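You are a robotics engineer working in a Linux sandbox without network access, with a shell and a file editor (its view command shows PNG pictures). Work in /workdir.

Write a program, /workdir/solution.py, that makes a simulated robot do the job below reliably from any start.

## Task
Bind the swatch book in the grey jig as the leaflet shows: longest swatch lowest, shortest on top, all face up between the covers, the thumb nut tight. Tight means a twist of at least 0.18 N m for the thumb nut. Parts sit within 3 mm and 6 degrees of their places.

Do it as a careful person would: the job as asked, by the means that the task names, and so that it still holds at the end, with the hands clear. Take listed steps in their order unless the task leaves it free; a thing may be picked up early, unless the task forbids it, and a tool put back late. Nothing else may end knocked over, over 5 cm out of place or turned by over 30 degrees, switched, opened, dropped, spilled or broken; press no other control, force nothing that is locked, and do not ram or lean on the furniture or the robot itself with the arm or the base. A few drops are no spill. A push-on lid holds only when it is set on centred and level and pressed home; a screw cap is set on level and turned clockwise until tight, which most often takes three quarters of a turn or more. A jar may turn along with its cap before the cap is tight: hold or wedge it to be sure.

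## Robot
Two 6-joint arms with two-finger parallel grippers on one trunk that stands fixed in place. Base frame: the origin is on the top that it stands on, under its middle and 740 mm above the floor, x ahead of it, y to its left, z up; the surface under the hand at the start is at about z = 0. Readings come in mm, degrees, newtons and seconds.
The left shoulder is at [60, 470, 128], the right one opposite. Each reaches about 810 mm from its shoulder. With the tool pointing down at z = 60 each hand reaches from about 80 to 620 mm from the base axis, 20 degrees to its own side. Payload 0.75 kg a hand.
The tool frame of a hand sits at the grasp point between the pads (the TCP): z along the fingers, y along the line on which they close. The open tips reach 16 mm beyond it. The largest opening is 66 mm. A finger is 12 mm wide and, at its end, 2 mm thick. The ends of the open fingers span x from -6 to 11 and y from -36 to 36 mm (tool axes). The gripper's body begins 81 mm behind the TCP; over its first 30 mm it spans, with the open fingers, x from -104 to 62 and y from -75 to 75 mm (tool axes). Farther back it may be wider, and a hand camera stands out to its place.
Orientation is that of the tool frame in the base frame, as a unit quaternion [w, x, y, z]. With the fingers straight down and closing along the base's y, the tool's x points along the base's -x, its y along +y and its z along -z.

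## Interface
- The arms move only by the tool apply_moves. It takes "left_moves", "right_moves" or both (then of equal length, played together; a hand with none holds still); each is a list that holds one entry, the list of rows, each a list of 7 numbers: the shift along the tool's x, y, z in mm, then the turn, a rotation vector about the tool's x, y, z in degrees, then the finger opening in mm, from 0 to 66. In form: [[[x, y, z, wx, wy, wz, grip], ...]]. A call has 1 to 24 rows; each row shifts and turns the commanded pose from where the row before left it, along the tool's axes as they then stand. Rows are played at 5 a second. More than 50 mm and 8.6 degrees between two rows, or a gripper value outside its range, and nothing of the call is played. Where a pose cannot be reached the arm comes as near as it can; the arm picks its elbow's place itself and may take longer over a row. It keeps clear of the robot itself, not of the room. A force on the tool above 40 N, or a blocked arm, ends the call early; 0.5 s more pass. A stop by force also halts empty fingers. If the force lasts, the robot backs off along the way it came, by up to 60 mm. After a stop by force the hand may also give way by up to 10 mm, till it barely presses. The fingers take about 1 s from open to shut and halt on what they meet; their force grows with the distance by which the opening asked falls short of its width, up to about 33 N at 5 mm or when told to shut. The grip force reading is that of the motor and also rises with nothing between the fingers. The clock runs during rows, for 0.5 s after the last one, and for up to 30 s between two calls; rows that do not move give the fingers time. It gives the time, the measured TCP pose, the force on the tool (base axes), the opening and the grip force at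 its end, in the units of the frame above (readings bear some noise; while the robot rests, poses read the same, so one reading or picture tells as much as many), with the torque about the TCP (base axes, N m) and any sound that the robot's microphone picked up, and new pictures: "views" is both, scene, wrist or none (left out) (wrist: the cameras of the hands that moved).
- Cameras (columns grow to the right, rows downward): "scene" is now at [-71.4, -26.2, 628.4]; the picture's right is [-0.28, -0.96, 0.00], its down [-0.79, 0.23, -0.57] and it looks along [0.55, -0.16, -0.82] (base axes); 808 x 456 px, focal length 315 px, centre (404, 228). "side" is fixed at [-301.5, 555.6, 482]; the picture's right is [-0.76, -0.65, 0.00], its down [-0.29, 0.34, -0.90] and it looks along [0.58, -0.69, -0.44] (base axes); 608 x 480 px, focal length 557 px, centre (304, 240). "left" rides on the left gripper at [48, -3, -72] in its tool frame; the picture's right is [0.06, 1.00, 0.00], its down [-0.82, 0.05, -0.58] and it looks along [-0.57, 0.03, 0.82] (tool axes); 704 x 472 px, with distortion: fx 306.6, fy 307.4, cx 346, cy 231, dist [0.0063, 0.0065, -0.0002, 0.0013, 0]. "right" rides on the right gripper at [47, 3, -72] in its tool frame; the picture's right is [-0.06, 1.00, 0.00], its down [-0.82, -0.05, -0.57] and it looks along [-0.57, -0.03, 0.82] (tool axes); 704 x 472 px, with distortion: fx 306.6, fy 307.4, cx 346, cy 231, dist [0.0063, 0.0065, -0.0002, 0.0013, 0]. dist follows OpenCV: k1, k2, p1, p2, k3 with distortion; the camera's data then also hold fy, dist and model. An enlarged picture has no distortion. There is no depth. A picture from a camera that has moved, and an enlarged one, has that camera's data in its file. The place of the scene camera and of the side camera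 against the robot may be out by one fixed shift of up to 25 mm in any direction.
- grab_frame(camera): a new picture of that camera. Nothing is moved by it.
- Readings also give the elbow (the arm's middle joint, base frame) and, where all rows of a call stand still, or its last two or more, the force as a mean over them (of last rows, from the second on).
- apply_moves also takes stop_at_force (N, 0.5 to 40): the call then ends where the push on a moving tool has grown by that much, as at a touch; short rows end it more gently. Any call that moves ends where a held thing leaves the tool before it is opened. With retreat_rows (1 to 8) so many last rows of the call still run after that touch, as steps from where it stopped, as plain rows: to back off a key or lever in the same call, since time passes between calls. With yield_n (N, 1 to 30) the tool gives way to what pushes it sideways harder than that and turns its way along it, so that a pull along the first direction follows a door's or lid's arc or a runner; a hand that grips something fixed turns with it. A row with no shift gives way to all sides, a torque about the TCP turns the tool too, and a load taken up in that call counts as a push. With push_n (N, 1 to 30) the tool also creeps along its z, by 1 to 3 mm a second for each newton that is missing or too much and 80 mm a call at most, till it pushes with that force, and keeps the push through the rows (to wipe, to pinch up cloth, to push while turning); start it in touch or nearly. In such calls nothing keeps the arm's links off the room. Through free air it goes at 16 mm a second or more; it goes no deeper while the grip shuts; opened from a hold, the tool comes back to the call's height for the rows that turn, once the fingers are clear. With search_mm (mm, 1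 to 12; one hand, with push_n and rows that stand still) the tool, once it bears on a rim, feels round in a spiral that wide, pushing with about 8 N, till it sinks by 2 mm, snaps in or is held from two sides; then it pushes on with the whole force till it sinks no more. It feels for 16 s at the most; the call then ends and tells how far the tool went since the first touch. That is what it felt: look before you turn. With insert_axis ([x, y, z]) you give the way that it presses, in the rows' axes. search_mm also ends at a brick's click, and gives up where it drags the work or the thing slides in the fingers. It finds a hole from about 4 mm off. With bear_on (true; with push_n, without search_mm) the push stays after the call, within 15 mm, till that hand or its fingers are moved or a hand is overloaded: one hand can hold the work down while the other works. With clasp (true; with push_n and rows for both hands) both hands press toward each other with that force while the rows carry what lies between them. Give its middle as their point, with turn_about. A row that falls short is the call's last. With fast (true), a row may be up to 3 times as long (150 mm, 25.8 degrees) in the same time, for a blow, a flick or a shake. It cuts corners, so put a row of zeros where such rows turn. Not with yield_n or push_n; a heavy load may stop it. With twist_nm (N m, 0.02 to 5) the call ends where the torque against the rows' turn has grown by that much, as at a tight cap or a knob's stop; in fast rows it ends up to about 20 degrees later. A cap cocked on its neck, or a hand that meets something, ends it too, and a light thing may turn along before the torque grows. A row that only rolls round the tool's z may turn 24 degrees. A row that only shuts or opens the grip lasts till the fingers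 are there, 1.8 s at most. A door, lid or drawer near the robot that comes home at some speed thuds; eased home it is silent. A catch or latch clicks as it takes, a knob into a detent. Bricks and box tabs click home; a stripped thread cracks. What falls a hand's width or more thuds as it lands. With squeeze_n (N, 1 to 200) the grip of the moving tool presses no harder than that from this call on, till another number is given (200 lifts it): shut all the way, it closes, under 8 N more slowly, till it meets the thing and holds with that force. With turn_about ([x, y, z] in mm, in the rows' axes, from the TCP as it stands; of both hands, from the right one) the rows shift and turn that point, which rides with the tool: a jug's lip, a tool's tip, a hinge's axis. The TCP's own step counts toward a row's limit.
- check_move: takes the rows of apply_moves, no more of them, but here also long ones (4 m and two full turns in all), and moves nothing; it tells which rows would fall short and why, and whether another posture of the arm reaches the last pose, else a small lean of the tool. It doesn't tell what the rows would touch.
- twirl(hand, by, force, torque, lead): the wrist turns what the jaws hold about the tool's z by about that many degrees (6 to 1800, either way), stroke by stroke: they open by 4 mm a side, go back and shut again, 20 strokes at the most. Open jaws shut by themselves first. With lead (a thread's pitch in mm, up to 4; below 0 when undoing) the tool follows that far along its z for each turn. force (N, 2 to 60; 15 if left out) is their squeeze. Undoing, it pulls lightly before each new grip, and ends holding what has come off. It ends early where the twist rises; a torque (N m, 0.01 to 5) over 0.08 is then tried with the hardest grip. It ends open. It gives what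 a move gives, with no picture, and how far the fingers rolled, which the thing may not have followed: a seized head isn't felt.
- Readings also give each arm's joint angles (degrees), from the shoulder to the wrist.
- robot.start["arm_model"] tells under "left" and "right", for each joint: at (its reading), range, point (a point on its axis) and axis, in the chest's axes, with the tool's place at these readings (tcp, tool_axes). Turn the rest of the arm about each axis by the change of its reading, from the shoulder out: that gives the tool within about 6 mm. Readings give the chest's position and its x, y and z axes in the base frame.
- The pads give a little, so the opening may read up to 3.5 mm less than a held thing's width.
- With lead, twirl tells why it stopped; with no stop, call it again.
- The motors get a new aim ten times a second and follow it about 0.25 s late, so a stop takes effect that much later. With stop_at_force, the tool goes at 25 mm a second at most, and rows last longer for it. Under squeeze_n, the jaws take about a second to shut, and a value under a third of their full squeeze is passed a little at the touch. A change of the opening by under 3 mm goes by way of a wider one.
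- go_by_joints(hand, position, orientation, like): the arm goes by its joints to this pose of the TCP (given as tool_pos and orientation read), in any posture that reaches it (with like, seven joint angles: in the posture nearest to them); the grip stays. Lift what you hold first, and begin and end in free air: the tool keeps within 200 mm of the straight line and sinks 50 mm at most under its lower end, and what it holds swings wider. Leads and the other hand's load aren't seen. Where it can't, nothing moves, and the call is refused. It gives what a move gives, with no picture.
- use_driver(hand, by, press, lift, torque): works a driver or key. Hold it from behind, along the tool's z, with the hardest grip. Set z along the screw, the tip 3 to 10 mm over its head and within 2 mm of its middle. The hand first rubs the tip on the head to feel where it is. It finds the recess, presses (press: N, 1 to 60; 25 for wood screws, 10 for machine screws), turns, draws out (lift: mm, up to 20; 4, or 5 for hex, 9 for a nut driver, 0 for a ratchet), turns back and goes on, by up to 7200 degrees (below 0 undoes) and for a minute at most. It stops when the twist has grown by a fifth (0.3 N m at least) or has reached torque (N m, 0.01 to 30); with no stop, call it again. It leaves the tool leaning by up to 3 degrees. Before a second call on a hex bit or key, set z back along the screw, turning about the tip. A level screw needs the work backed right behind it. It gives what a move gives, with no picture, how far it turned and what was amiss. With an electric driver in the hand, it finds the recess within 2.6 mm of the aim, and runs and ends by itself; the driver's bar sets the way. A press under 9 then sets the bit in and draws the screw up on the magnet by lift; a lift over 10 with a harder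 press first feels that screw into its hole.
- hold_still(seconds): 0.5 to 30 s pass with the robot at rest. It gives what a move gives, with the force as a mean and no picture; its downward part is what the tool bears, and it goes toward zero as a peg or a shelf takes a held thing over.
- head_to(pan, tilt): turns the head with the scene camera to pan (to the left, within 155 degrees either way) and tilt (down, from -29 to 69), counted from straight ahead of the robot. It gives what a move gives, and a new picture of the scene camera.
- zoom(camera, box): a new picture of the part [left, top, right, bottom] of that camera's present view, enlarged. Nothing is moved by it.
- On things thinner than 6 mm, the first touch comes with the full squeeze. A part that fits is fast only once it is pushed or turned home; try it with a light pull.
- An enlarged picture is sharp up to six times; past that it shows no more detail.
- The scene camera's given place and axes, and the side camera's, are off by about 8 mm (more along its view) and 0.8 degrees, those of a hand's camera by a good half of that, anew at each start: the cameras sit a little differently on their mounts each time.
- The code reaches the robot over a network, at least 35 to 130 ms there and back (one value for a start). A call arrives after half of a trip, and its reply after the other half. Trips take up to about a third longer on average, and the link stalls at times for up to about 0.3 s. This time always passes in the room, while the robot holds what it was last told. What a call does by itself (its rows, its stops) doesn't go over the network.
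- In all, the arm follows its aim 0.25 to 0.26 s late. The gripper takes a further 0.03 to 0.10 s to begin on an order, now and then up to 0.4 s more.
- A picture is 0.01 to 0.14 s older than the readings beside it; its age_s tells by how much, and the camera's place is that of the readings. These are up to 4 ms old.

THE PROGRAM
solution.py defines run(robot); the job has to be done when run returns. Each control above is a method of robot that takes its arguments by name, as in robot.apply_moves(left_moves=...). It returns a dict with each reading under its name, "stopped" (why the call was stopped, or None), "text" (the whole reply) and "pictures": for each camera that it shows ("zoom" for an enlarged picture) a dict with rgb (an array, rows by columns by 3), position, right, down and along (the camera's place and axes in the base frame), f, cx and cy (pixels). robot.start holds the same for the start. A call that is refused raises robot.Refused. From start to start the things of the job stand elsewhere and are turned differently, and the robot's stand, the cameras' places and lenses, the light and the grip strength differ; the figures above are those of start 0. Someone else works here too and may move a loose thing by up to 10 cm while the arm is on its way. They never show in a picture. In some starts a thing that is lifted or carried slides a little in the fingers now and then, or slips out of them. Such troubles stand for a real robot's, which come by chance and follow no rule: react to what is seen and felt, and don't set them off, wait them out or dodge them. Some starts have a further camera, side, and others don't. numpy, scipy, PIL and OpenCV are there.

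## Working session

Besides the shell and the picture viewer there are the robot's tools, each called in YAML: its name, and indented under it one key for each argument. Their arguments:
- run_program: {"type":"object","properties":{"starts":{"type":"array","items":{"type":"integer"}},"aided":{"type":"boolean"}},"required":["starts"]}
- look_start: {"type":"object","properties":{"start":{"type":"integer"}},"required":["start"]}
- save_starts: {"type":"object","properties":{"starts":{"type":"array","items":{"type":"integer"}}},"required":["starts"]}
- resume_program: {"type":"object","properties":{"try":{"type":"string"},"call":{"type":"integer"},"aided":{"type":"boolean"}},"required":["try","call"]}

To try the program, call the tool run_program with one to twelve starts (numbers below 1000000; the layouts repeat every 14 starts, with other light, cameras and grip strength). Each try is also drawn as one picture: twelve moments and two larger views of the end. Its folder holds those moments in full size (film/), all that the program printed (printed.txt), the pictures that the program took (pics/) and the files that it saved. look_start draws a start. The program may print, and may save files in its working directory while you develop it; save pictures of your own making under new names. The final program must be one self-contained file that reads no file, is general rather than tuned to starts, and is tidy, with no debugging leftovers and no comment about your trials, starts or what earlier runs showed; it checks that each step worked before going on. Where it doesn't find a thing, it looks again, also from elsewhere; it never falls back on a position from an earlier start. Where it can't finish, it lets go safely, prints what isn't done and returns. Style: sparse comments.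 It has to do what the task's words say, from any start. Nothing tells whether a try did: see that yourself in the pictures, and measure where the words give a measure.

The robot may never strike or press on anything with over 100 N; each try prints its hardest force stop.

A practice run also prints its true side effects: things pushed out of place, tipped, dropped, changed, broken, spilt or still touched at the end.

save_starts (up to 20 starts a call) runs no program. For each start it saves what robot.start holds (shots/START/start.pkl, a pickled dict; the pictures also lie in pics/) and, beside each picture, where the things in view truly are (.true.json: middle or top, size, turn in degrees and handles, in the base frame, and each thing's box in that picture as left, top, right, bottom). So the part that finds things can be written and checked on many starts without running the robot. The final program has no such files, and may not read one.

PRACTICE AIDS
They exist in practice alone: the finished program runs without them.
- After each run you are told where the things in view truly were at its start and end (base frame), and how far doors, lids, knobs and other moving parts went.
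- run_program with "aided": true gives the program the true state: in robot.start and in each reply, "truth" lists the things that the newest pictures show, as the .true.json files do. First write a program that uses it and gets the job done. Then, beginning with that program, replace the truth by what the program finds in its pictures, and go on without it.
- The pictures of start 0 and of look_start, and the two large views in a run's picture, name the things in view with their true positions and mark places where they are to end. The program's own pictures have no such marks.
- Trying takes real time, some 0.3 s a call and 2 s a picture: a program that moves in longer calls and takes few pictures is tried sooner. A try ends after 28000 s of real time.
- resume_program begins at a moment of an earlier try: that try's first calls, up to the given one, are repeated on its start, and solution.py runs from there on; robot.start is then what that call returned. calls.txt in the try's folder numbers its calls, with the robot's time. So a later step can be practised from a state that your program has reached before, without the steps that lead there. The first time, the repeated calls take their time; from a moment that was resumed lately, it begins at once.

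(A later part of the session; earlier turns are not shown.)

```bash
cd /workdir/dev/src; cat g_job.py
```

```text
class Binder:
    STAND_OFF, CRUISE = 46, 105
    VANTAGES = [(0, 0, 52), (-110, 0, 48), (90, 0, 56)]
    LOOKOUTS = [(0, 0, 0), (15, 0, 25), (-15, 10, -10)]

    def __init__(self, robot):
        self.robot = robot
        self.hands = [Hand(robot, 'left'), Hand(robot, 'right')]
        self.jig = self.plan = self.cards = self.nut = self.fitter = None
        self.camera_lift = self.surveys = 0
        self.post = np.zeros(2)
        self.height = RAIL_TOP

    def survey(self):
        """Maps the table from the head, each time with the head and the arms placed differently."""
        forward, pan, tilt = self.VANTAGES[self.surveys % len(self.VANTAGES)]
        self.surveys += 1
        for hand in self.hands:
            hand.park(forward)
        scene = Shot(self.robot.head_to(pan=pan, tilt=tilt)['pictures']['scene'])
        shots = []
        for xs in ((40, 370), (300, 660)):
            for ys in ((-640, 30), (-30, 640)):
                uv = scene.pixels(np.eye(4), block(xs, ys, [RAIL_TOP]))
                box = np.r_[np.maximum(uv.min(0), 0), np.minimum(uv.max(0), scene.rgb.shape[1::-1])]
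                shots.append(Shot(self.robot.zoom(camera='scene', box=[int(v) for v in box])['pictures']['zoom']))
        if self.jig is None:
            fit = Plan(shots).find_jig()
            if fit is None:
                raise Trouble('the jig is not to be seen')
            self.jig, self.camera_lift = shift(*fit.pose[:2, 3], 0, yaw_of(fit.pose)), -fit.pose[2, 3]
        for shot in shots:
            shot.pose[2, 3] += self.camera_lift
        self.plan = Plan(shots)
        self.cards = [(length, pose) for length, pose in self.plan.find_cards() if not over(self.jig, pose)]
        if self.height > RAIL_TOP:
            self.cards += [(length, pose) for length, pose in Plan(shots, self.height).find_cards()
                           if over(self.jig, pose) and norm((pose - self.jig)[:2, 3]) > 12]
        if self.nut is None:
            self.nut = next(iter(self.plan.find_nuts()), None)

    def prepare(self):
        for hand in self.hands:
            hand.calibrate()
        self.jig = None
        self.survey()
        for hand in self.hands:
            self.call_on(hand)
            hand.jig = self.jig
            hand.travel(hand.within_reach(self.jig @ shift(-120, 0, 130) @ DOWN))
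            hand.see_jig(hand.shot(), [20, 20, 10, 2.5, 2.5, 3])
            hand.offset = shift(*(hand.jig[:3, 3] - self.jig[:3, 3]))
            hand.pitch = next((pitch for pitch, least in ((0, 42), (10, 42), (20, 28))
                               if self.ease_at_jig(hand, CARDS[1], pitch) > least), None)
            if hand.pitch is not None:
                hand.travel(self.stand_off(hand, CARDS[1]), within=3)
                hand.see_jig(hand.shot(), [6, 6, 6, 1, 1, 1])

    def call_on(self, hand):
        for other in self.hands:
            if other is not hand:
                other.park()

    def nearest(self):
        return max(self.hands, key=lambda hand: hand.side * self.jig[1, 3])

    def whereabouts(self, part, missed):
        """The likeliest place of a part on the map, leaving places where it was missed for last."""
        if part is BACK:
            places = self.plan.find_back_cover()
        elif part is NUT:
            places = [pose for pose in self.plan.find_nuts() if self.nut is None or norm((pose - self.nut)[:2, 3]) < 300]
        else:
            places = [pose for length, pose in sorted(self.cards, key=lambda card: abs(card[0] - part.length))
                      if abs(length - part.length) < 18]
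        if not places:
            raise Trouble('the %s is not to be seen' % part.name)
        return min(places, key=lambda pose: sum(norm((pose - miss)[:2, 3]) < 15 for miss in missed))

    def facing(self, hand, part, pose):
        """The nut is round: the hand takes it so that its body points away from the back of the table."""
        if part is not NUT:
            return pose
        return shift(*pose[:3, 3], hand.side * np.interp(pose[0, 3], [250, 420], [-60, 70]))

    def ease_at(self, hand, part, pose, pitch):
        tool = self.facing(hand, part, hand.offset @ pose) @ part.grasp(pitch)
        return hand.ease(tool, shift(z=80) @ tool)

    def ease_at_jig(self, hand, part, pitch):
        return hand.ease(*(hand.jig @ shift(z=z) @ part.grasp(pitch) for z in (RAIL_TOP, POST_TOP + 25)))

    def way_for(self, part, pose):
        """The hand and its pitch to take a part with, and whether it reaches the jig that way too."""
        ways = []
        for hand in self.hands:
            for pitch in (0, 10, 20, 30, -15):
                ease = self.ease_at(hand, part, pose, pitch)
                onward = min(ease, self.ease_at_jig(hand, part, pitch)) if hand.pitch is not None else 0
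                direct = onward > 24 and 0 <= pitch <= 20
                ease = onward if direct else ease
                if ease:
                    ways.append((100 * direct + min(ease, 42) + 0.05 * ease - 0.5 * abs(pitch), hand, pitch, direct))
        if not ways:
            raise Trouble('the %s is out of reach' % part.name)
        return max(ways, key=lambda way: way[0])[1:]

    def look_for(self, hand, part, place, looks):
        """The part's pose as the hand's camera shows it, from another side on each new look."""
        self.call_on(hand)
        guess = self.facing(hand, part, hand.offset @ place)
        hand.travel(hand.within_reach(levelled(guess) @ shift(*self.LOOKOUTS[looks % len(self.LOOKOUTS)]) @ part.lookout))
        fit = hand.see(part, guess, [18, 18, 5 if part is NUT else 10, 2.5, 2.5, 4], wider=[22, 22, 18, 10, 8, 6])
        if part is NUT:
            return fit.pose
        if not part.is_whole_in(fit):
            raise Trouble('this is not the %s' % part.name)
        return hand.level_on(fit.pose) if tilt_of(fit.pose) < 4 else fit.pose

    def set_aside(self, hand):
        """Lays the held part on the bare table where the hand nearer the jig can take it. Returns that place."""
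        part, taker = hand.part, self.nearest()
        with suppress(Trouble):
            hand.see_held([2, 2, 2, 2, 3, 1.5])
        hand.check_hold()
        for spot in self.plan.bare_spots(part)[:600]:
            tool = self.facing(hand, part, hand.offset @ spot) @ inv(hand.held)
            if min(hand.ease(tool, shift(z=80) @ tool), self.ease_at(taker, part, spot, taker.pitch)) > 35:
                break
        else:
            raise Trouble('there is no room to lay the %s down' % part.name)
        hand.travel(shift(z=70) @ tool)
        hand.goto(shift(z=20) @ tool, within=4)
        hand.sink(shift(z=0 if part is NUT else 1.5) @ tool, within=3, press=7)
        hand.let_go()
        hand.rise(self.CRUISE)
        return spot

    def stand_off(self, hand, part):
        return hand.jig @ shift(-self.STAND_OFF, 0, POST_TOP + part.thickness) @ part.grasp(hand.pitch)

    def carrying(self, hand, x, y, bottom):
        """The tool's pose that holds the part level with its underside at this height."""
        return hand.jig @ shift(x, y, bottom + hand.part.thickness) @ inv(hand.held)

    def carried(self, hand):
        """Where the middle of the underside of the held part's hole is, in the jig's frame."""
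        return act(inv(hand.jig) @ hand.pose @ hand.held, [0, 0, -hand.part.thickness])

    def threaded(self, hand):
        *aside, bottom = self.carried(hand)
        return norm(aside - self.post) < 7 and bottom < (WALL_TOP - 3 if hand.part is BACK else POST_TOP - 2.5)

    def bring_down(self, hand, place, bottom, **options):
        hole = act(hand.held, [0, 0, -hand.part.thickness])
        return hand.sink(self.carrying(hand, *place, bottom), hole, **options)

    def nudge(self, hand, forward):
        hand.move(shift(*forward * hand.jig[:3, 0]) @ hand.pose, step=8, learn=False)

    def see_post(self, hand, shot):
        fit = locate(shot, hand.jig @ shift(*self.post / 2, POST_TOP), tip_shape, [2.5, 2, 0, 0, 0, 0],
                     gaps=(1.5, 1, 0.7, 0.5), count=400)
        x, y = (inv(hand.jig) @ fit.pose)[:2, 3]
        if fit.support() > 0.75 and fit.outline.seen.mean() > 0.45 and -4.5 < x < 2.2 and abs(y) < 2.5:
            self.post = np.array([x, y])

    def hover(self, hand):
        """Measures the held part and the jig in one picture, then holds the part right over its place."""
        hand.lean = hand.jig_lean
        if hand.miss(self.carrying(hand, -self.STAND_OFF, 0, POST_TOP)) > 60:
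            hand.travel(self.carrying(hand, -self.STAND_OFF, 0, POST_TOP + 16))
        self.fitter = hand
        for _ in range(4):
            hand.goto(self.carrying(hand, -self.STAND_OFF, 0, POST_TOP))
            shot = hand.see_held([3, 1, 2, 2, 3, 1])
            if hand.miss(self.carrying(hand, -self.STAND_OFF, 0, POST_TOP)) < 3.5:
                break
        shot.hide(hand.pose @ hand.held, hand.part.solid)
        hand.update_jig(shot)
        if hand.part is not BACK:
            self.see_post(hand, shot)
        x, y = (-2.5, 0) if hand.part is BACK else self.post
        hand.goto(*(self.carrying(hand, along, y, POST_TOP + 18) for along in (-self.STAND_OFF, x)), within=4)
        hand.see_held([1, 0.5, 1, 0.7, 1.5, 0.7])
        self.bring_down(hand, (x, y), POST_TOP + 4, within=0.6)
        return x, y

    def put_in(self, hand):
        """Brings the held part down over the post's tip, or the back cover between the walls."""
        for _ in range(4):
            place = self.hover(hand)
            self.bring_down(hand, place, WALL_TOP - 9 if hand.part is BACK else POST_TOP - 7, within=3, press=8)
            hand.see_held([1, 0.5, 2.5, 1, 4, 1])
            if hand.part is NUT and not self.threaded(hand):
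                hand.feel()
                hand.see_held([1, 0.5, 2.5, 1, 4, 1])
            if self.threaded(hand):
                return
            hand.goto(shift(z=15) @ hand.pose, self.carrying(hand, -self.STAND_OFF, 0, POST_TOP + 14), within=6)
        raise Trouble('the %s does not go in' % hand.part.name)

    def lower(self, hand):
        """Takes the held card down between the walls until the fingertips almost touch the pile, and lets go."""
        card = hand.part
        for back in (1.5, 3) if card is BACK else (0.3, 1.5, -0.3, 2.5):
            overhang = -act(inv(hand.held), TIPS)[:, 2].min() - card.thickness
            floor = self.height + (2 if card is BACK else np.clip(overhang + 1, 1.5, 3 if card is FRONT else 5))
            self.bring_down(hand, [-back, 0], floor, within=1.5, press=7)
            hand.see_held([1, 0.5, 2.5, 1, 4, 1])
            if self.carried(hand)[2] < min(floor + 3, WALL_TOP - 0.5):
                break
            hand.move(self.carrying(hand, -back, 0, self.carried(hand)[2] + 4), step=8, learn=False)
        if card is BACK:  # its tail only drops behind the rail's end stop once its head is at the wall
            self.nudge(hand, 4 - self.carried(hand)[0])
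        hand.let_go()

    def inspect(self, hand, card):
        """The card's pose in the jig, or None if it is not there."""
        hand.rise(self.CRUISE - 10)
        hand.travel(self.stand_off(hand, card), within=2.5)
        shot = hand.shot()
        hand.see_jig(shot, [3, 3, 3, 0.5, 0.5, 0.5])
        try:
            fit = hand.see(card, hand.jig @ shift(z=self.height + card.thickness), [1.5, 1.5, 3, 1, 2, 1.5], shot,
                           wider=[7, 7, 18, 5, 9, 12])
        except Trouble:
            return None
        self.see_post(hand, shot)
        pose = inv(hand.jig) @ fit.pose
        return pose if pose[2, 3] - card.thickness > self.height - 2.3 else None

    def settle(self, hand, card):
        """Lowers the card onto the pile and takes it again until it lies flat and square. False if it is not there."""
        for tries in range(4):
            if hand.part:
                self.lower(hand)
            pose = self.inspect(hand, card)
            if pose is None:
                return False
            gap, aside = pose[2, 3] - card.thickness - self.height, act(pose, [-60, 0, 0])[1]
            rides = card is BACK and untwist(pose)[4] > 0.3 + 0.3 * tries
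            if max(norm(pose[:2, 3]), abs(aside)) < 2.4 + 0.4 * tries and gap < 2 and tilt_of(pose) < 2 and not rides:
                self.height += card.thickness + 0.17
                return True
            hand.seize(card, hand.jig @ pose, hand.pitch)
            if self.threaded(hand):
                hand.move(self.carrying(hand, -0.3, 0, min(self.carried(hand)[2] + 10, POST_TOP - 8)), step=8)
            else:
                hand.rise(self.CRUISE + 10)
                self.put_in(hand)
        raise Trouble('the %s does not lie square' % card.name)

    def see_book(self, hand):
        """The poses in the jig of the whole pile and, were it turned like the front cover, of the pile again."""
        hand.rise(self.CRUISE)
        hand.travel(hand.within_reach(hand.jig @ shift(-135, 0, 125) @ DOWN))
        shot = hand.shot()
        hand.see_jig(shot, [4, 4, 4, 1, 1, 1])
        book = locate(shot, hand.jig, book_shape, [2.5, 0.7, 0.7, 0, 0, 2.5], gaps=(3, 2, 1.4, 1), rate=crispness)
        if book.support() < 0.4:
            raise Trouble('the book does not show in the jig')
        shot.hide(book.pose @ shift(z=TOPS[-1] + NUT.thickness), NUT.solid)
        cover = FRONT.find(shot, book.pose @ shift(z=TOPS[-1]), [1, 1, 1.5, 0.5, 1, 25])
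        if cover.support(SIDES, TAIL_END) < 0.6:
            raise Trouble('the front cover does not show on the book')
        return inv(hand.jig) @ book.pose, inv(hand.jig) @ cover.pose @ shift(z=-TOPS[-1])

    def pinch(self, hand, book, x, z):
        """Takes the pile by its sides with the fingertips at this place, and pushes it home along the jig's middle."""
        grasp = shift(x, 0, z) @ twist([0, 0, 0, 0, -hand.pitch, 0]) @ DOWN @ shift(*-TIPS.mean(0))
        hand.goto(hand.jig @ book @ shift(z=TOPS[-1] + 12 - z) @ grasp, within=3)
        hand.update_jig(hand.shot())
        if hand.sink(hand.jig @ book @ grasp, TIPS.mean(0), within=1.5, press=7):
            hand.set_grip(0)
            hand.move(hand.jig @ shift(3, 0, book[2, 3]) @ grasp, step=8, learn=False)
            along, _, height = act(inv(hand.jig) @ hand.pose, TIPS.mean(0))
            hand.sink(hand.jig @ shift(along - x, 0, height - z) @ grasp, TIPS.mean(0), within=0.7)
            hand.let_go()
        hand.rise(self.CRUISE)

    def square_up(self, loose):
        """Lines the pile up with the jig. Returns whether the front cover had to be turned by itself."""
        hand, turned = self.nearest(), False
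        self.call_on(hand)
        for squeezes in range(6):
            book, cover = self.see_book(hand)
            off = max(1 - book[0, 3], *np.abs(act(book, [[0, 0, 0], [-80, 0, 0]])[:, 1]))
            if abs(yaw_of(inv(book) @ cover)) > 3.5:
                self.pinch(hand, cover, -45, TOPS[-2] + 1)
                turned = True
            elif squeezes and off < 1.1 + 0.25 * squeezes:
                return turned
            else:
                self.pinch(hand, book, -100, RAIL_TOP + 2)
                if loose:  # the fingers bear at their tips, so the upper cards need a squeeze of their own
                    self.pinch(hand, np.eye(4), -52, TOPS[5])
        raise Trouble('the book does not lie square in the jig')

    def take_hold(self, hand, nut, spare):
        """Lets the nut go, turns the hand back to within so much of its stop and grips anew. Returns the nut's pose."""
        hand.part = None
        hand.set_grip(46)
        grasp, pads = shift(*nut[:3, 3], yaw_of(hand.pose @ DOWN)) @ NUT.grasp(), (0, 0, 10)
        if hand.pose[2, 3] < grasp[2, 3] - 3:
            hand.goto(shift(z=8) @ grasp)
        hand.roll(spare - hand.roll_left(-1))
        nut = hand.see(NUT, shift(*nut[:3, 3], yaw_of(hand.pose @ DOWN)), [2, 2, 3], wider=[6, 6, 6]).pose
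        grasp = nut @ NUT.grasp()
        for _ in range(3):
            if hand.miss(grasp) > 3.5 or hand.pose[2, 3] < grasp[2, 3] - 2:
                hand.goto(shift(z=8) @ grasp)
            hand.sink(grasp, pads, within=1.2)
            if norm((act(hand.pose, pads) - act(grasp, pads))[:2]) < 1.6 and hand.pose[2, 3] > grasp[2, 3] - 2:
                break
        hand.set_grip(0)
        if not hand.holds(NUT):
            raise Trouble('the fingers missed the thumb nut')
        return nut

    def screw(self, hand):
        """Runs the nut down stroke by stroke and tightens it till the twist has twice stopped the hand.
        False if the nut is not on the post."""
        def resists(angle, step, twist_nm):
            return not hand.roll(angle, step, twist_nm=twist_nm) and 'torque' in hand.reply['stopped']

        if hand.part:
            nut = hand.pose @ hand.held
            resists(min(hand.roll_left(1), 90), 14, 0.1)
        else:
            nut = hand.jig @ shift(*self.post, self.height + 3 + NUT.thickness)
            hand.travel(nut @ shift(z=30) @ NUT.grasp())
            try:
                nut = hand.see(NUT, nut, [5, 5, 5]).pose
            except Trouble:
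                return False
        levels, seats, stops, home = [0.28, 0.28, 0.26, 0.24, 0.22, 0.21], 0, 0, None
        for _ in range(20):
            nut = self.take_hold(hand, nut, 35 if seats else 0)
            along, _, top = (inv(hand.jig) @ nut)[:3, 3]
            home = along if home is None else home
            if along < home - 2.5:  # the strokes have walked the book out of the jig
                self.nudge(hand, home - along)
                nut = shift(*(home - along) * hand.jig[:3, 0]) @ nut
            if seats < (1 if top - NUT.thickness < self.height + 3 else 3):
                seats = seats + 1 if resists(hand.roll_left(1), 14, 0.1) else 0
                continue
            stops += resists(60, 3, levels.pop(0))
            if stops == 2 or not levels:
                break
        hand.let_go()
        hand.rise(self.CRUISE + 15)
        if not stops:
            raise Trouble('the thumb nut does not get tight')
        return True

    def recover(self):
        """Frees the hands after a mishap. Returns the place where a held part was laid down, if any."""
        place = None
        for hand in self.hands:
            with suppress(Trouble):
                if hand.part and hand.holds(hand.part) and not self.threaded(hand):
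                    hand.rise(self.CRUISE)
                    place, self.fitter = self.set_aside(hand), None
            hand.let_go()
            with suppress(Trouble):
                hand.rise(self.CRUISE)
        return place

    def add(self, part):
        """Finds a part and fits it, starting afresh after whatever goes wrong."""
        self.fitter, place, missed, stale = None, None, [], False
        for _ in range(10):
            try:
                if self.fitter is None:
                    if place is None:
                        if stale:
                            self.survey()
                        place = self.whereabouts(part, missed)
                    missed.append(place)
                    hand, pitch, direct = self.way_for(part, place)
                    pose = self.look_for(hand, part, place, len(missed) - 1)
                    missed.pop()
                    hand.seize(part, pose, pitch)
                    hand.rise(self.CRUISE)
                    if not direct:
                        place = self.set_aside(hand)
                        continue
                    self.put_in(hand)
                if self.screw(self.fitter) if part is NUT else self.settle(self.fitter, part):
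                    return
                self.fitter = None
                raise Trouble('the %s is not in the jig' % part.name)
            except Trouble as trouble:
                print('Trying again:', trouble)
                place, stale = self.recover(), True
        raise Trouble('the %s could not be fitted' % part.name)

    def finish(self):
        """Tightening twists the book; turning its front cover back can in turn ease the nut."""
        for _ in range(3):
            if not self.square_up(False):
                return
            self.screw(self.nearest())
        raise Trouble('the front cover turns along with the nut')

    def persist(self, step, *arguments):
        for left in (2, 1, 0):
            try:
                return step(*arguments)
            except Trouble as trouble:
                if not left:
                    raise
                print('Trying again:', trouble)
                self.recover()


def run(robot):
    binder = Binder(robot)
    undone = CARDS + [NUT]
    try:
        binder.persist(binder.prepare)
        while undone:
            if undone[0] is NUT:
                binder.persist(binder.square_up, True)
            binder.add(undone[0])
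            undone.pop(0)
        binder.persist(binder.finish)
        print('The swatch book is bound.')
    except (Trouble, robot.Refused) as trouble:
        print('Not done: %s. Still to be fitted: %s.' % (trouble, ', '.join(part.name for part in undone) or 'nothing'))
    try:
        binder.recover()
        for hand in binder.hands:
            hand.park()
    except (Trouble, robot.Refused) as trouble:
        print('Could not withdraw:', trouble)
```

```bash
cd /workdir/dev/src; cat a_geom.py b_vision.py c_things.py
```

```text
"""Binds the swatch book: back cover into the jig, swatches from the longest up, front cover, thumb nut."""
import copy
from contextlib import suppress

import cv2
import numpy as np
from scipy.spatial.transform import Rotation


class Trouble(Exception):
    """A step that did not work out."""


# Poses are 4x4 matrices, lengths are in mm and angles in degrees.

def frame(R=np.eye(3), p=(0, 0, 0)):
    T = np.eye(4)
    T[:3, :3], T[:3, 3] = R, p
    return T


def turn(vector):
    return Rotation.from_rotvec(np.asarray(vector, float), degrees=True).as_matrix()


def twist(step):
    return frame(turn(step[3:]), step[:3])


def untwist(T):
    return np.r_[T[:3, 3], Rotation.from_matrix(T[:3, :3]).as_rotvec(degrees=True)]


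def shift(x=0, y=0, z=0, yaw=0):
    return twist([x, y, z, 0, 0, yaw])


def inv(T):
    return frame(T[:3, :3].T, -T[:3, :3].T @ T[:3, 3])


def act(T, points):
    return np.asarray(points, float) @ T[:3, :3].T + T[:3, 3]


def norm(v):
    return np.linalg.norm(v, axis=-1)


def unit(v):
    return v / np.maximum(norm(v), 1e-9)[..., None]


def square(M):
    u, _, vt = np.linalg.svd(M)
    return u @ vt


def yaw_of(T):
    return np.degrees(np.arctan2(T[1, 0], T[0, 0]))


def tilt_of(T):
    return np.degrees(np.arccos(np.clip(T[2, 2], -1, 1)))


def levelling(T):
    """The smallest turn that stands the z axis of T upright."""
    return turn(unit(np.cross(T[:3, 2], [0, 0, 1])) * tilt_of(T))


def levelled(T):
    return frame(levelling(T) @ T[:3, :3], T[:3, 3])


DOWN = frame(np.diag([-1.0, 1.0, -1.0]))


class Shot:
    """A picture, its camera, and the pixels that are known to show something in the way."""

    def __init__(self, picture, pose=None):
        axes = np.column_stack([picture['right'], picture['down'], picture['along']])
        self.pose = frame(square(axes), picture['position']) if pose is None else pose
        self.rgb = picture['rgb'].astype(np.float32)
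        self.f = np.array([picture['f'], picture.get('fy', picture['f'])])
        self.centre = np.array([picture['cx'], picture['cy']]) - 0.5
        self.dist = picture.get('dist', [0] * 5)
        self.clear = np.zeros(self.rgb.shape[:2], np.uint8)
        self.clear[3:-3, 3:-3] = 1
        self.foreign = None

    def project(self, points):
        """Pixels of points given in the camera's frame."""
        depth = np.maximum(points[..., 2], 1e-2)
        x, y = np.clip(points[..., 0] / depth, -4, 4), np.clip(points[..., 1] / depth, -4, 4)
        k1, k2, p1, p2, _ = self.dist
        r2 = x * x + y * y
        k = 1 + r2 * (k1 + r2 * k2)
        return np.stack([x * k + 2 * p1 * x * y + p2 * (r2 + 2 * x * x),
                         y * k + 2 * p2 * x * y + p1 * (r2 + 2 * y * y)], -1) * self.f + self.centre

    def pixels(self, T, points):
        return self.project(act(inv(self.pose) @ T, points))

    def hide(self, T, points, margin=3):
        hull = cv2.convexHull(np.round(self.pixels(T, points)).astype(np.int32))
        cv2.fillConvexPoly(self.clear, hull, 0)
        cv2.polylines(self.clear, [hull], True, 0, 2 * margin + 1)

    def shows(self, uv):
        return sample(self.clear, uv, cv2.INTER_NEAREST) > 0

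    def colour(self, T, points):
        uv = self.pixels(T, points)
        uv = uv[self.shows(uv)]
        return np.median(sample(self.rgb, uv), axis=0) if len(uv) else np.zeros(3)

    def keyed(self, T, points):
        """A copy that rates each pixel from 0 to 1 by how foreign it is to the colours common at these points."""
        shot, uv = copy.copy(self), self.pixels(T, points)
        uv = uv[self.shows(uv)]
        if len(uv) > 50:
            smooth = cv2.GaussianBlur(self.rgb, (0, 0), 0.8)
            cv2.setRNGSeed(0)
            _, labels, centres = cv2.kmeans(sample(smooth, uv), 10, None, (cv2.TERM_CRITERIA_MAX_ITER, 12, 0), 1,
                                            cv2.KMEANS_PP_CENTERS)
            common = centres[np.bincount(labels[:, 0], minlength=10) > 0.025 * len(uv)]
            apart = np.min([((smooth - c) ** 2).sum(2) - 0.75 * ((smooth - c) @ unit(c)) ** 2 for c in common], axis=0)
            shot.foreign = (apart / (apart + 15 ** 2)).astype(np.float32)
        return shot


def sample(image, uv, method=cv2.INTER_LINEAR):
    grid = uv.reshape(len(uv), -1, 2).astype(np.float32)
    return cv2.remap(image, grid, None, method).reshape(uv.shape[:-1] + image.shape[2:])


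# A shape maps the eye's place to points on its outline, their tangents and the part each belongs to.
# Outlines run anticlockwise round the material.

def trace(corners, spacing):
    """Evenly spaced points and tangents along a polyline."""
    corners = np.asarray(corners, float)
    legs = np.diff(corners, axis=0)
    marks = np.r_[0, np.cumsum(norm(legs))]
    count = max(int(marks[-1] / spacing), 1)
    run = (np.arange(count) + 0.5) * marks[-1] / count
    leg = np.searchsorted(marks, run) - 1
    return corners[leg] + unit(legs[leg]) * (run - marks[leg])[:, None], unit(legs[leg])


def block(xs, ys, zs):
    return np.array([[x, y, z] for x in xs for y in ys for z in zs], float)


def circle(radius, z, count=32):
    angle = np.arange(count) * 2 * np.pi / count
    return np.c_[radius * np.cos(angle), radius * np.sin(angle), np.full(count, z)]


def silhouette(solids, eye, spacing):
    """The outline of a union of convex solids seen from above."""
    def flat(points):
        return ((points[:, :2] - eye[:2]) / np.maximum(eye[2] - points[:, 2:], 1)).astype(np.float32)

    hulls = [s[cv2.convexHull(flat(s), returnPoints=False)[:, 0]] for s in solids]
    pieces = []
    for index, hull in enumerate(hulls):
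        points, tangents = trace(np.vstack([hull, hull[:1]]), spacing)
        free = np.ones(len(points), bool)
        for other in hulls[:index] + hulls[index + 1:]:
            free &= [cv2.pointPolygonTest(flat(other), tuple(map(float, p)), True) < -0.005 for p in flat(points)]
        pieces.append((points[free], tangents[free], np.full(free.sum(), index)))
    return tuple(np.concatenate(column) for column in zip(*pieces))


class Outline:
    """A shape at a pose as one shot sees it, with how its edges move when the pose changes."""

    def __init__(self, shot, T, shape):
        self.to_camera = inv(shot.pose) @ T
        self.points, tangents, self.parts = shape(inv(self.to_camera)[:3, 3])
        self.uv = shot.pixels(T, self.points)
        self.along = unit(shot.pixels(T, self.points + 0.1 * tangents) - self.uv)
        self.out = np.c_[-self.along[:, 1], self.along[:, 0]]
        self.scale = shot.f[0] / np.maximum(act(self.to_camera, self.points)[:, 2], 20)
        self.slopes = np.stack([((shot.pixels(T @ twist(0.05 * e), self.points) - self.uv) * self.out).sum(1) / 0.05
                                for e in np.eye(6)], 1)
        self.seen = shot.shows(self.uv)


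def contrast(inside, outside, seen):
    """How well an outline parts one even colour from its surroundings."""
    if inside.ndim == 2:
        return outside - inside
    own = ((inside * seen[..., None]).sum(1, keepdims=True) / (seen.sum(1)[:, None, None] + 1e-3)).astype(np.float32)
    near, far = norm(inside - own), norm(outside - own)
    return far / (far + 20) - near / (near + 20)


def crispness(inside, outside, seen):
    """How sharply the colour changes across an outline. Brightness counts little, so shadows do not."""
    change = norm((inside - outside) @ np.float32([[0.35, 1, 0], [0.35, -1, 1], [0.35, 0, -1]]))
    return change / (change + 25)


def search(shot, T, shape, spread, gaps=(5, 4, 3, 2, 1.4, 1), count=2500, rate=contrast):
    """Evolves poses round T toward the best rated one, comparing the picture at ever smaller gaps from the outline."""
    rng, spread = np.random.default_rng(0), np.array(spread, float) + 1e-3
    outline = Outline(shot, T, shape)
    rows = outline.slopes[outline.seen] / outline.scale[outline.seen, None]
    if len(rows) < 10:
        return T
    steps = rng.normal(size=(2 * count, 6)) * spread
    for gap in gaps:
        image = cv2.GaussianBlur(shot.rgb if shot.foreign is None else shot.foreign, (0, 0),
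                                 0.35 * gap * np.median(outline.scale[outline.seen]))
        turned = np.einsum('hij,pj->hpi', turn(steps[:, 3:]), outline.points, optimize=True) + steps[:, None, :3]
        uv, reach = shot.project(act(outline.to_camera, turned)), outline.out * (gap * outline.scale)[:, None]
        seen = shot.shows(uv - reach) & shot.shows(uv + reach)
        rating = rate(sample(image, uv - reach), sample(image, uv + reach), seen)
        merit = (rating * seen).sum(1) / (seen.sum(1) + 0.15 * seen.shape[1])
        best = steps[np.argsort(0.004 * ((steps / spread) ** 2).sum(1) - merit)[:50]]
        scatter = np.linalg.inv(rows.T @ rows / len(rows) / (0.25 * gap) ** 2 + np.diag(4 / spread ** 2))
        steps = np.vstack([best, best[rng.integers(50, size=count)] + rng.multivariate_normal([0] * 6, scatter, count)])
    return T @ twist(best[0])


def edge_offsets(shot, outline, reach):
    """How far outward the picture's edge lies from each outline point, in pixels, and whether there is one."""
    across = np.arange(-reach - 3, reach + 3.1, 0.5)
    line = outline.uv[:, None] + across[:, None] * outline.out[:, None]
    colours = np.mean([sample(shot.rgb, line + k * outline.along[:, None]) for k in (-1.5, -0.5, 0.5, 1.5)], axis=0)
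    strength = np.zeros(colours.shape[:2])
    strength[:, 2:-2] = norm(colours[:, 4:] + colours[:, 3:-1] - colours[:, 1:-3] - colours[:, :-4]) / 2
    peak = (strength >= np.roll(strength, 1, 1)) & (strength > np.roll(strength, -1, 1)) & (np.abs(across) <= reach)
    rank = peak * np.sqrt(strength) * np.exp(-0.5 * (across / reach) ** 2)
    if shot.foreign is not None:
        foreign = sample(shot.foreign, line)
        rank[:, 5:-5] *= 0.1 + np.maximum(foreign[:, 10:] - foreign[:, :-10], 0)
    rows, at = np.arange(len(line)), np.clip(rank.argmax(1), 1, len(across) - 2)
    before, top, after = (strength[rows, at + k] for k in (-1, 0, 1))
    offsets = across[at] + 0.25 * (before - after) / np.minimum(before - 2 * top + after, -1e-6)
    return offsets, peak[rows, at] & (top > 7) & shot.shows(line[rows, at])


class Fit:
    """The pose that lays a shape's outline on the picture's edges, staying within about spread of a guess."""

    def __init__(self, shot, guess, shape, spread, start=None):
        stiffness = np.diag(1 / (np.array(spread, float) + 1e-3) ** 2)
        self.shot, self.pose = shot, guess if start is None else start
        for reach in (5, 3, 2) if shot.foreign is None else (9, 5, 3, 2):
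            self.outline = outline = Outline(shot, self.pose, shape)
            offsets, found = edge_offsets(shot, outline, reach)
            J, drift, step = outline.slopes, untwist(inv(guess) @ self.pose), np.zeros(6)
            for cut in np.geomspace(reach + 1, 1.2, 6):
                weight = found * np.clip(1 - ((offsets - J @ step) / cut) ** 2, 0, 1) ** 2
                step = np.linalg.solve(J.T @ (weight[:, None] * J) + stiffness,
                                       J.T @ (weight * offsets) - stiffness @ drift)
            self.pose = self.pose @ twist(step)
        self.offsets, self.hits = offsets - J @ step, weight > 0.1

    def support(self, *parts):
        """The share of the outline in view that has an edge under it."""
        chosen = self.outline.seen & (np.isin(self.outline.parts, parts) if parts else True)
        return (self.hits & chosen).sum() / max(chosen.sum(), 5)


def locate(shot, guess, shape, spread, **options):
    return Fit(shot, guess, shape, spread, search(shot, guess, shape, spread, **options))


# Cards have their origin on the top face at the hole or post, with x toward that end.
# The jig has its origin on the table under the post's place, the nut at the middle of its top.
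HALF_WIDTH, HEAD, EYELET = 27.0, 15.5, 6.45
RAIL_TOP, WALL_TOP, POST_FOOT, POST_TOP, FINGER_TIP = 20.0, 62.9, 25.0, 75.0, 15.7
SIDES, HEAD_END, TAIL_END, RING = range(4)

JIG = [block((-189.3, 39.4), (-54.6, 54.6), (1.3, 10)), block((-10.5, 23.9), (-35.6, 35.6), (10, WALL_TOP))]
TIPS = np.array([[7.9, 0, FINGER_TIP], [-1.6, 0, FINGER_TIP]])
POST = np.vstack([circle(3, POST_FOOT - POST_TOP), circle(3, -1.3), circle(1.8, 0)])


class Card:
    width, close_up = 2 * HALF_WIDTH, False

    def __init__(self, name, length, thickness, eyelet=True):
        self.name, self.length, self.thickness, self.eyelet = name, length, thickness, eyelet
        self.solid = block((HEAD - length, HEAD), (-HALF_WIDTH, HALF_WIDTH), (-thickness, 0))
        self.middle = shift(HEAD - length / 2)
        self.lookout = shift(HEAD - length + 35, 0, 110) @ DOWN
        face = block(np.arange(HEAD - length + 14, HEAD - 6, 1.3), np.arange(-21, 21.1, 1.1), [0])
        self.face = face[(np.abs(face[:, 1]) > 11) | (face[:, 0] < -12)]

    def shape(self, eye):
        points, tangents, _ = silhouette([self.solid], eye, 3)
        if eye[2] < 165:  # from close by, a visible cut face makes a double edge
            points, tangents = points[points[:, 2] > -0.1], tangents[points[:, 2] > -0.1]
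        parts = np.where(np.abs(tangents[:, 0]) > 0.5, SIDES, np.where(points[:, 0] > 0, HEAD_END, TAIL_END))
        if not self.eyelet:
            return points, tangents, parts
        ring = circle(EYELET, 0, 28)
        return (np.vstack([points, ring]), np.vstack([tangents, np.cross(unit(ring), [0, 0, 1])]),
                np.r_[parts, [RING] * len(ring)])

    def find(self, shot, guess, spread):
        """The card's own colours tell its edges from its stripes and from edges behind it."""
        start = search(shot, guess, self.shape, spread, gaps=(5, 4, 3, 2)) if max(spread) > 6 else guess
        shot = shot.keyed(start, self.face)
        start = search(shot, start, self.shape, np.minimum(spread, [6, 4, 8, 4, 5, 3]), gaps=(3, 2, 1.4, 1), count=1200)
        return Fit(shot, guess, self.shape, spread, start)

    def shown_by(self, fit):
        return fit.support(SIDES) > 0.55 and fit.support(HEAD_END, RING) > 0.5

    def is_whole_in(self, fit):
        """Whether the card's colour runs right to the tail, on one side of the label at least."""
        corners = [block(HEAD - self.length + np.arange(2, 9), side * np.arange(6, 23), [0]) for side in (1, -1)]
        return min(np.median(sample(fit.shot.foreign, fit.shot.pixels(fit.pose, c))) for c in corners) < 0.55

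    def grasp(self, pitch=0, below=1.5):
        """The tool's pose on the card: by its long edges, far enough back to clear the jig's walls."""
        heel = shift(-47 if self.eyelet else -65, 0, -self.thickness - below)
        return heel @ twist([0, 0, 0, 0, -pitch, 0]) @ DOWN @ shift(*-TIPS[int(pitch < 0)])


class Nut:
    name, length, width, thickness, close_up = 'thumb nut', 26.0, 26.0, 15.0, True
    solid = np.vstack([circle(13.5, -thickness), circle(13.5, 0)])
    middle, lookout = shift(), shift(-25, 0, 90) @ DOWN

    def rim(self, eye, radius=13, z=-1.5):
        return circle(radius, z, 80), np.cross([0, 0, 1], circle(1, 0, 80)), np.zeros(80, int)

    def shape(self, eye):
        """The flat top, and round it the foot of the chamfer with its 18 flutes."""
        corners = circle(1, 0, 36) * np.tile([13.5, 12.55], 18)[:, None] - [0, 0, 1.5]
        points, tangents = trace(np.vstack([corners, corners[:1]]), 0.8)
        return tuple(map(np.concatenate, zip(self.rim(eye, 11.5, 0), (points, tangents, [1] * len(points)))))

    def find(self, shot, guess, spread):
        start = search(shot, guess, self.rim, [*spread[:3], 0, 0, 0], gaps=(4, 3, 2, 1.4)) if spread[1] > 3 else guess
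        spread = [*np.clip(spread[:3], [1, 0.7, 2], [3, 2, 6]), 0, 0, 7]
        start = search(shot, start, self.shape, spread, gaps=(0.8, 0.5, 0.3, 0.2), rate=crispness)
        fit = Fit(shot, start, self.shape, [0.3, 0.3, 1, 0, 0, 2])
        fit.pose = frame(guess[:3, :3], fit.pose[:3, 3])
        return fit

    def shown_by(self, fit):
        return fit.support(1) > 0.45

    def grasp(self, pitch=0, below=0):
        """The tool's pose on the nut: on its axis, the tips high enough to pass over the jig's walls."""
        return shift(0.8, 0, 5.5 - self.thickness + FINGER_TIP) @ DOWN


BACK, FRONT, NUT = Card('back cover', 186, 5, eyelet=False), Card('front cover', 78, 5), Nut()
CARDS = [BACK, *(Card('%d mm swatch' % length, length, 4) for length in range(176, 91, -12)), FRONT]
TOPS = RAIL_TOP + np.cumsum([card.thickness + 0.17 for card in CARDS])


def over(jig, pose):
    x, y, _ = (inv(jig) @ pose)[:3, 3]
    return -190 < x < 50 and abs(y) < 45


def book_shape(eye):
    """The stairs that the tails of the cards make in the jig."""
    pieces = []
    for card, top, covered in zip(CARDS, TOPS, [card.length for card in CARDS[1:]] + [44]):
        points, tangents, _ = silhouette([card.solid + [0, 0, top]], eye, 1.5)
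        side = np.abs(tangents[:, 0]) > 0.5
        keep = (points[:, 0] < HEAD - covered - 1) & (side | (np.arange(len(points)) % 4 == 0))
        pieces.append((points[keep], tangents[keep], np.where(side, SIDES, TAIL_END)[keep]))
    return tuple(np.concatenate(column) for column in zip(*pieces))


def jig_shape(eye):
    return silhouette(JIG, eye, 3.5)


def tip_shape(eye):
    points, tangents, parts = silhouette([POST], eye, 0.5)
    return tuple(column[points[:, 2] > -10] for column in (points, tangents, parts))


def finger_corners(opening, side):
    """From the back edge of a finger round its tip to its front edge, in the tool's frame."""
    corners = np.array([[14.1, 15.7, -14], [7.9, 3.5, 15.7], [7.9, 0.1, 15.7], [-1.6, 0.1, 15.7], [-18.1, 4.7, -30]])
    return (corners + [0, opening / 2, 0]) * [1, side, 1]


def finger_shape(opening):
    traced = [trace(finger_corners(opening, side)[::-side], 1.2) for side in (1, -1)]
    points, tangents = (np.vstack(column) for column in zip(*traced))
    return lambda eye: (points, tangents, (points[:, 1] > 0).astype(int))


def hide_fingers(shot, tool, opening):
    for side in (1, -1):
        corners = finger_corners(opening, side)
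        beyond = [[22, side * (opening / 2 + 34), -48], [-31, side * (opening / 2 + 7), -66], [0, side * 110, -66]]
        shot.hide(tool, np.vstack([corners, beyond]), int(shot.f[0] / 90))
```

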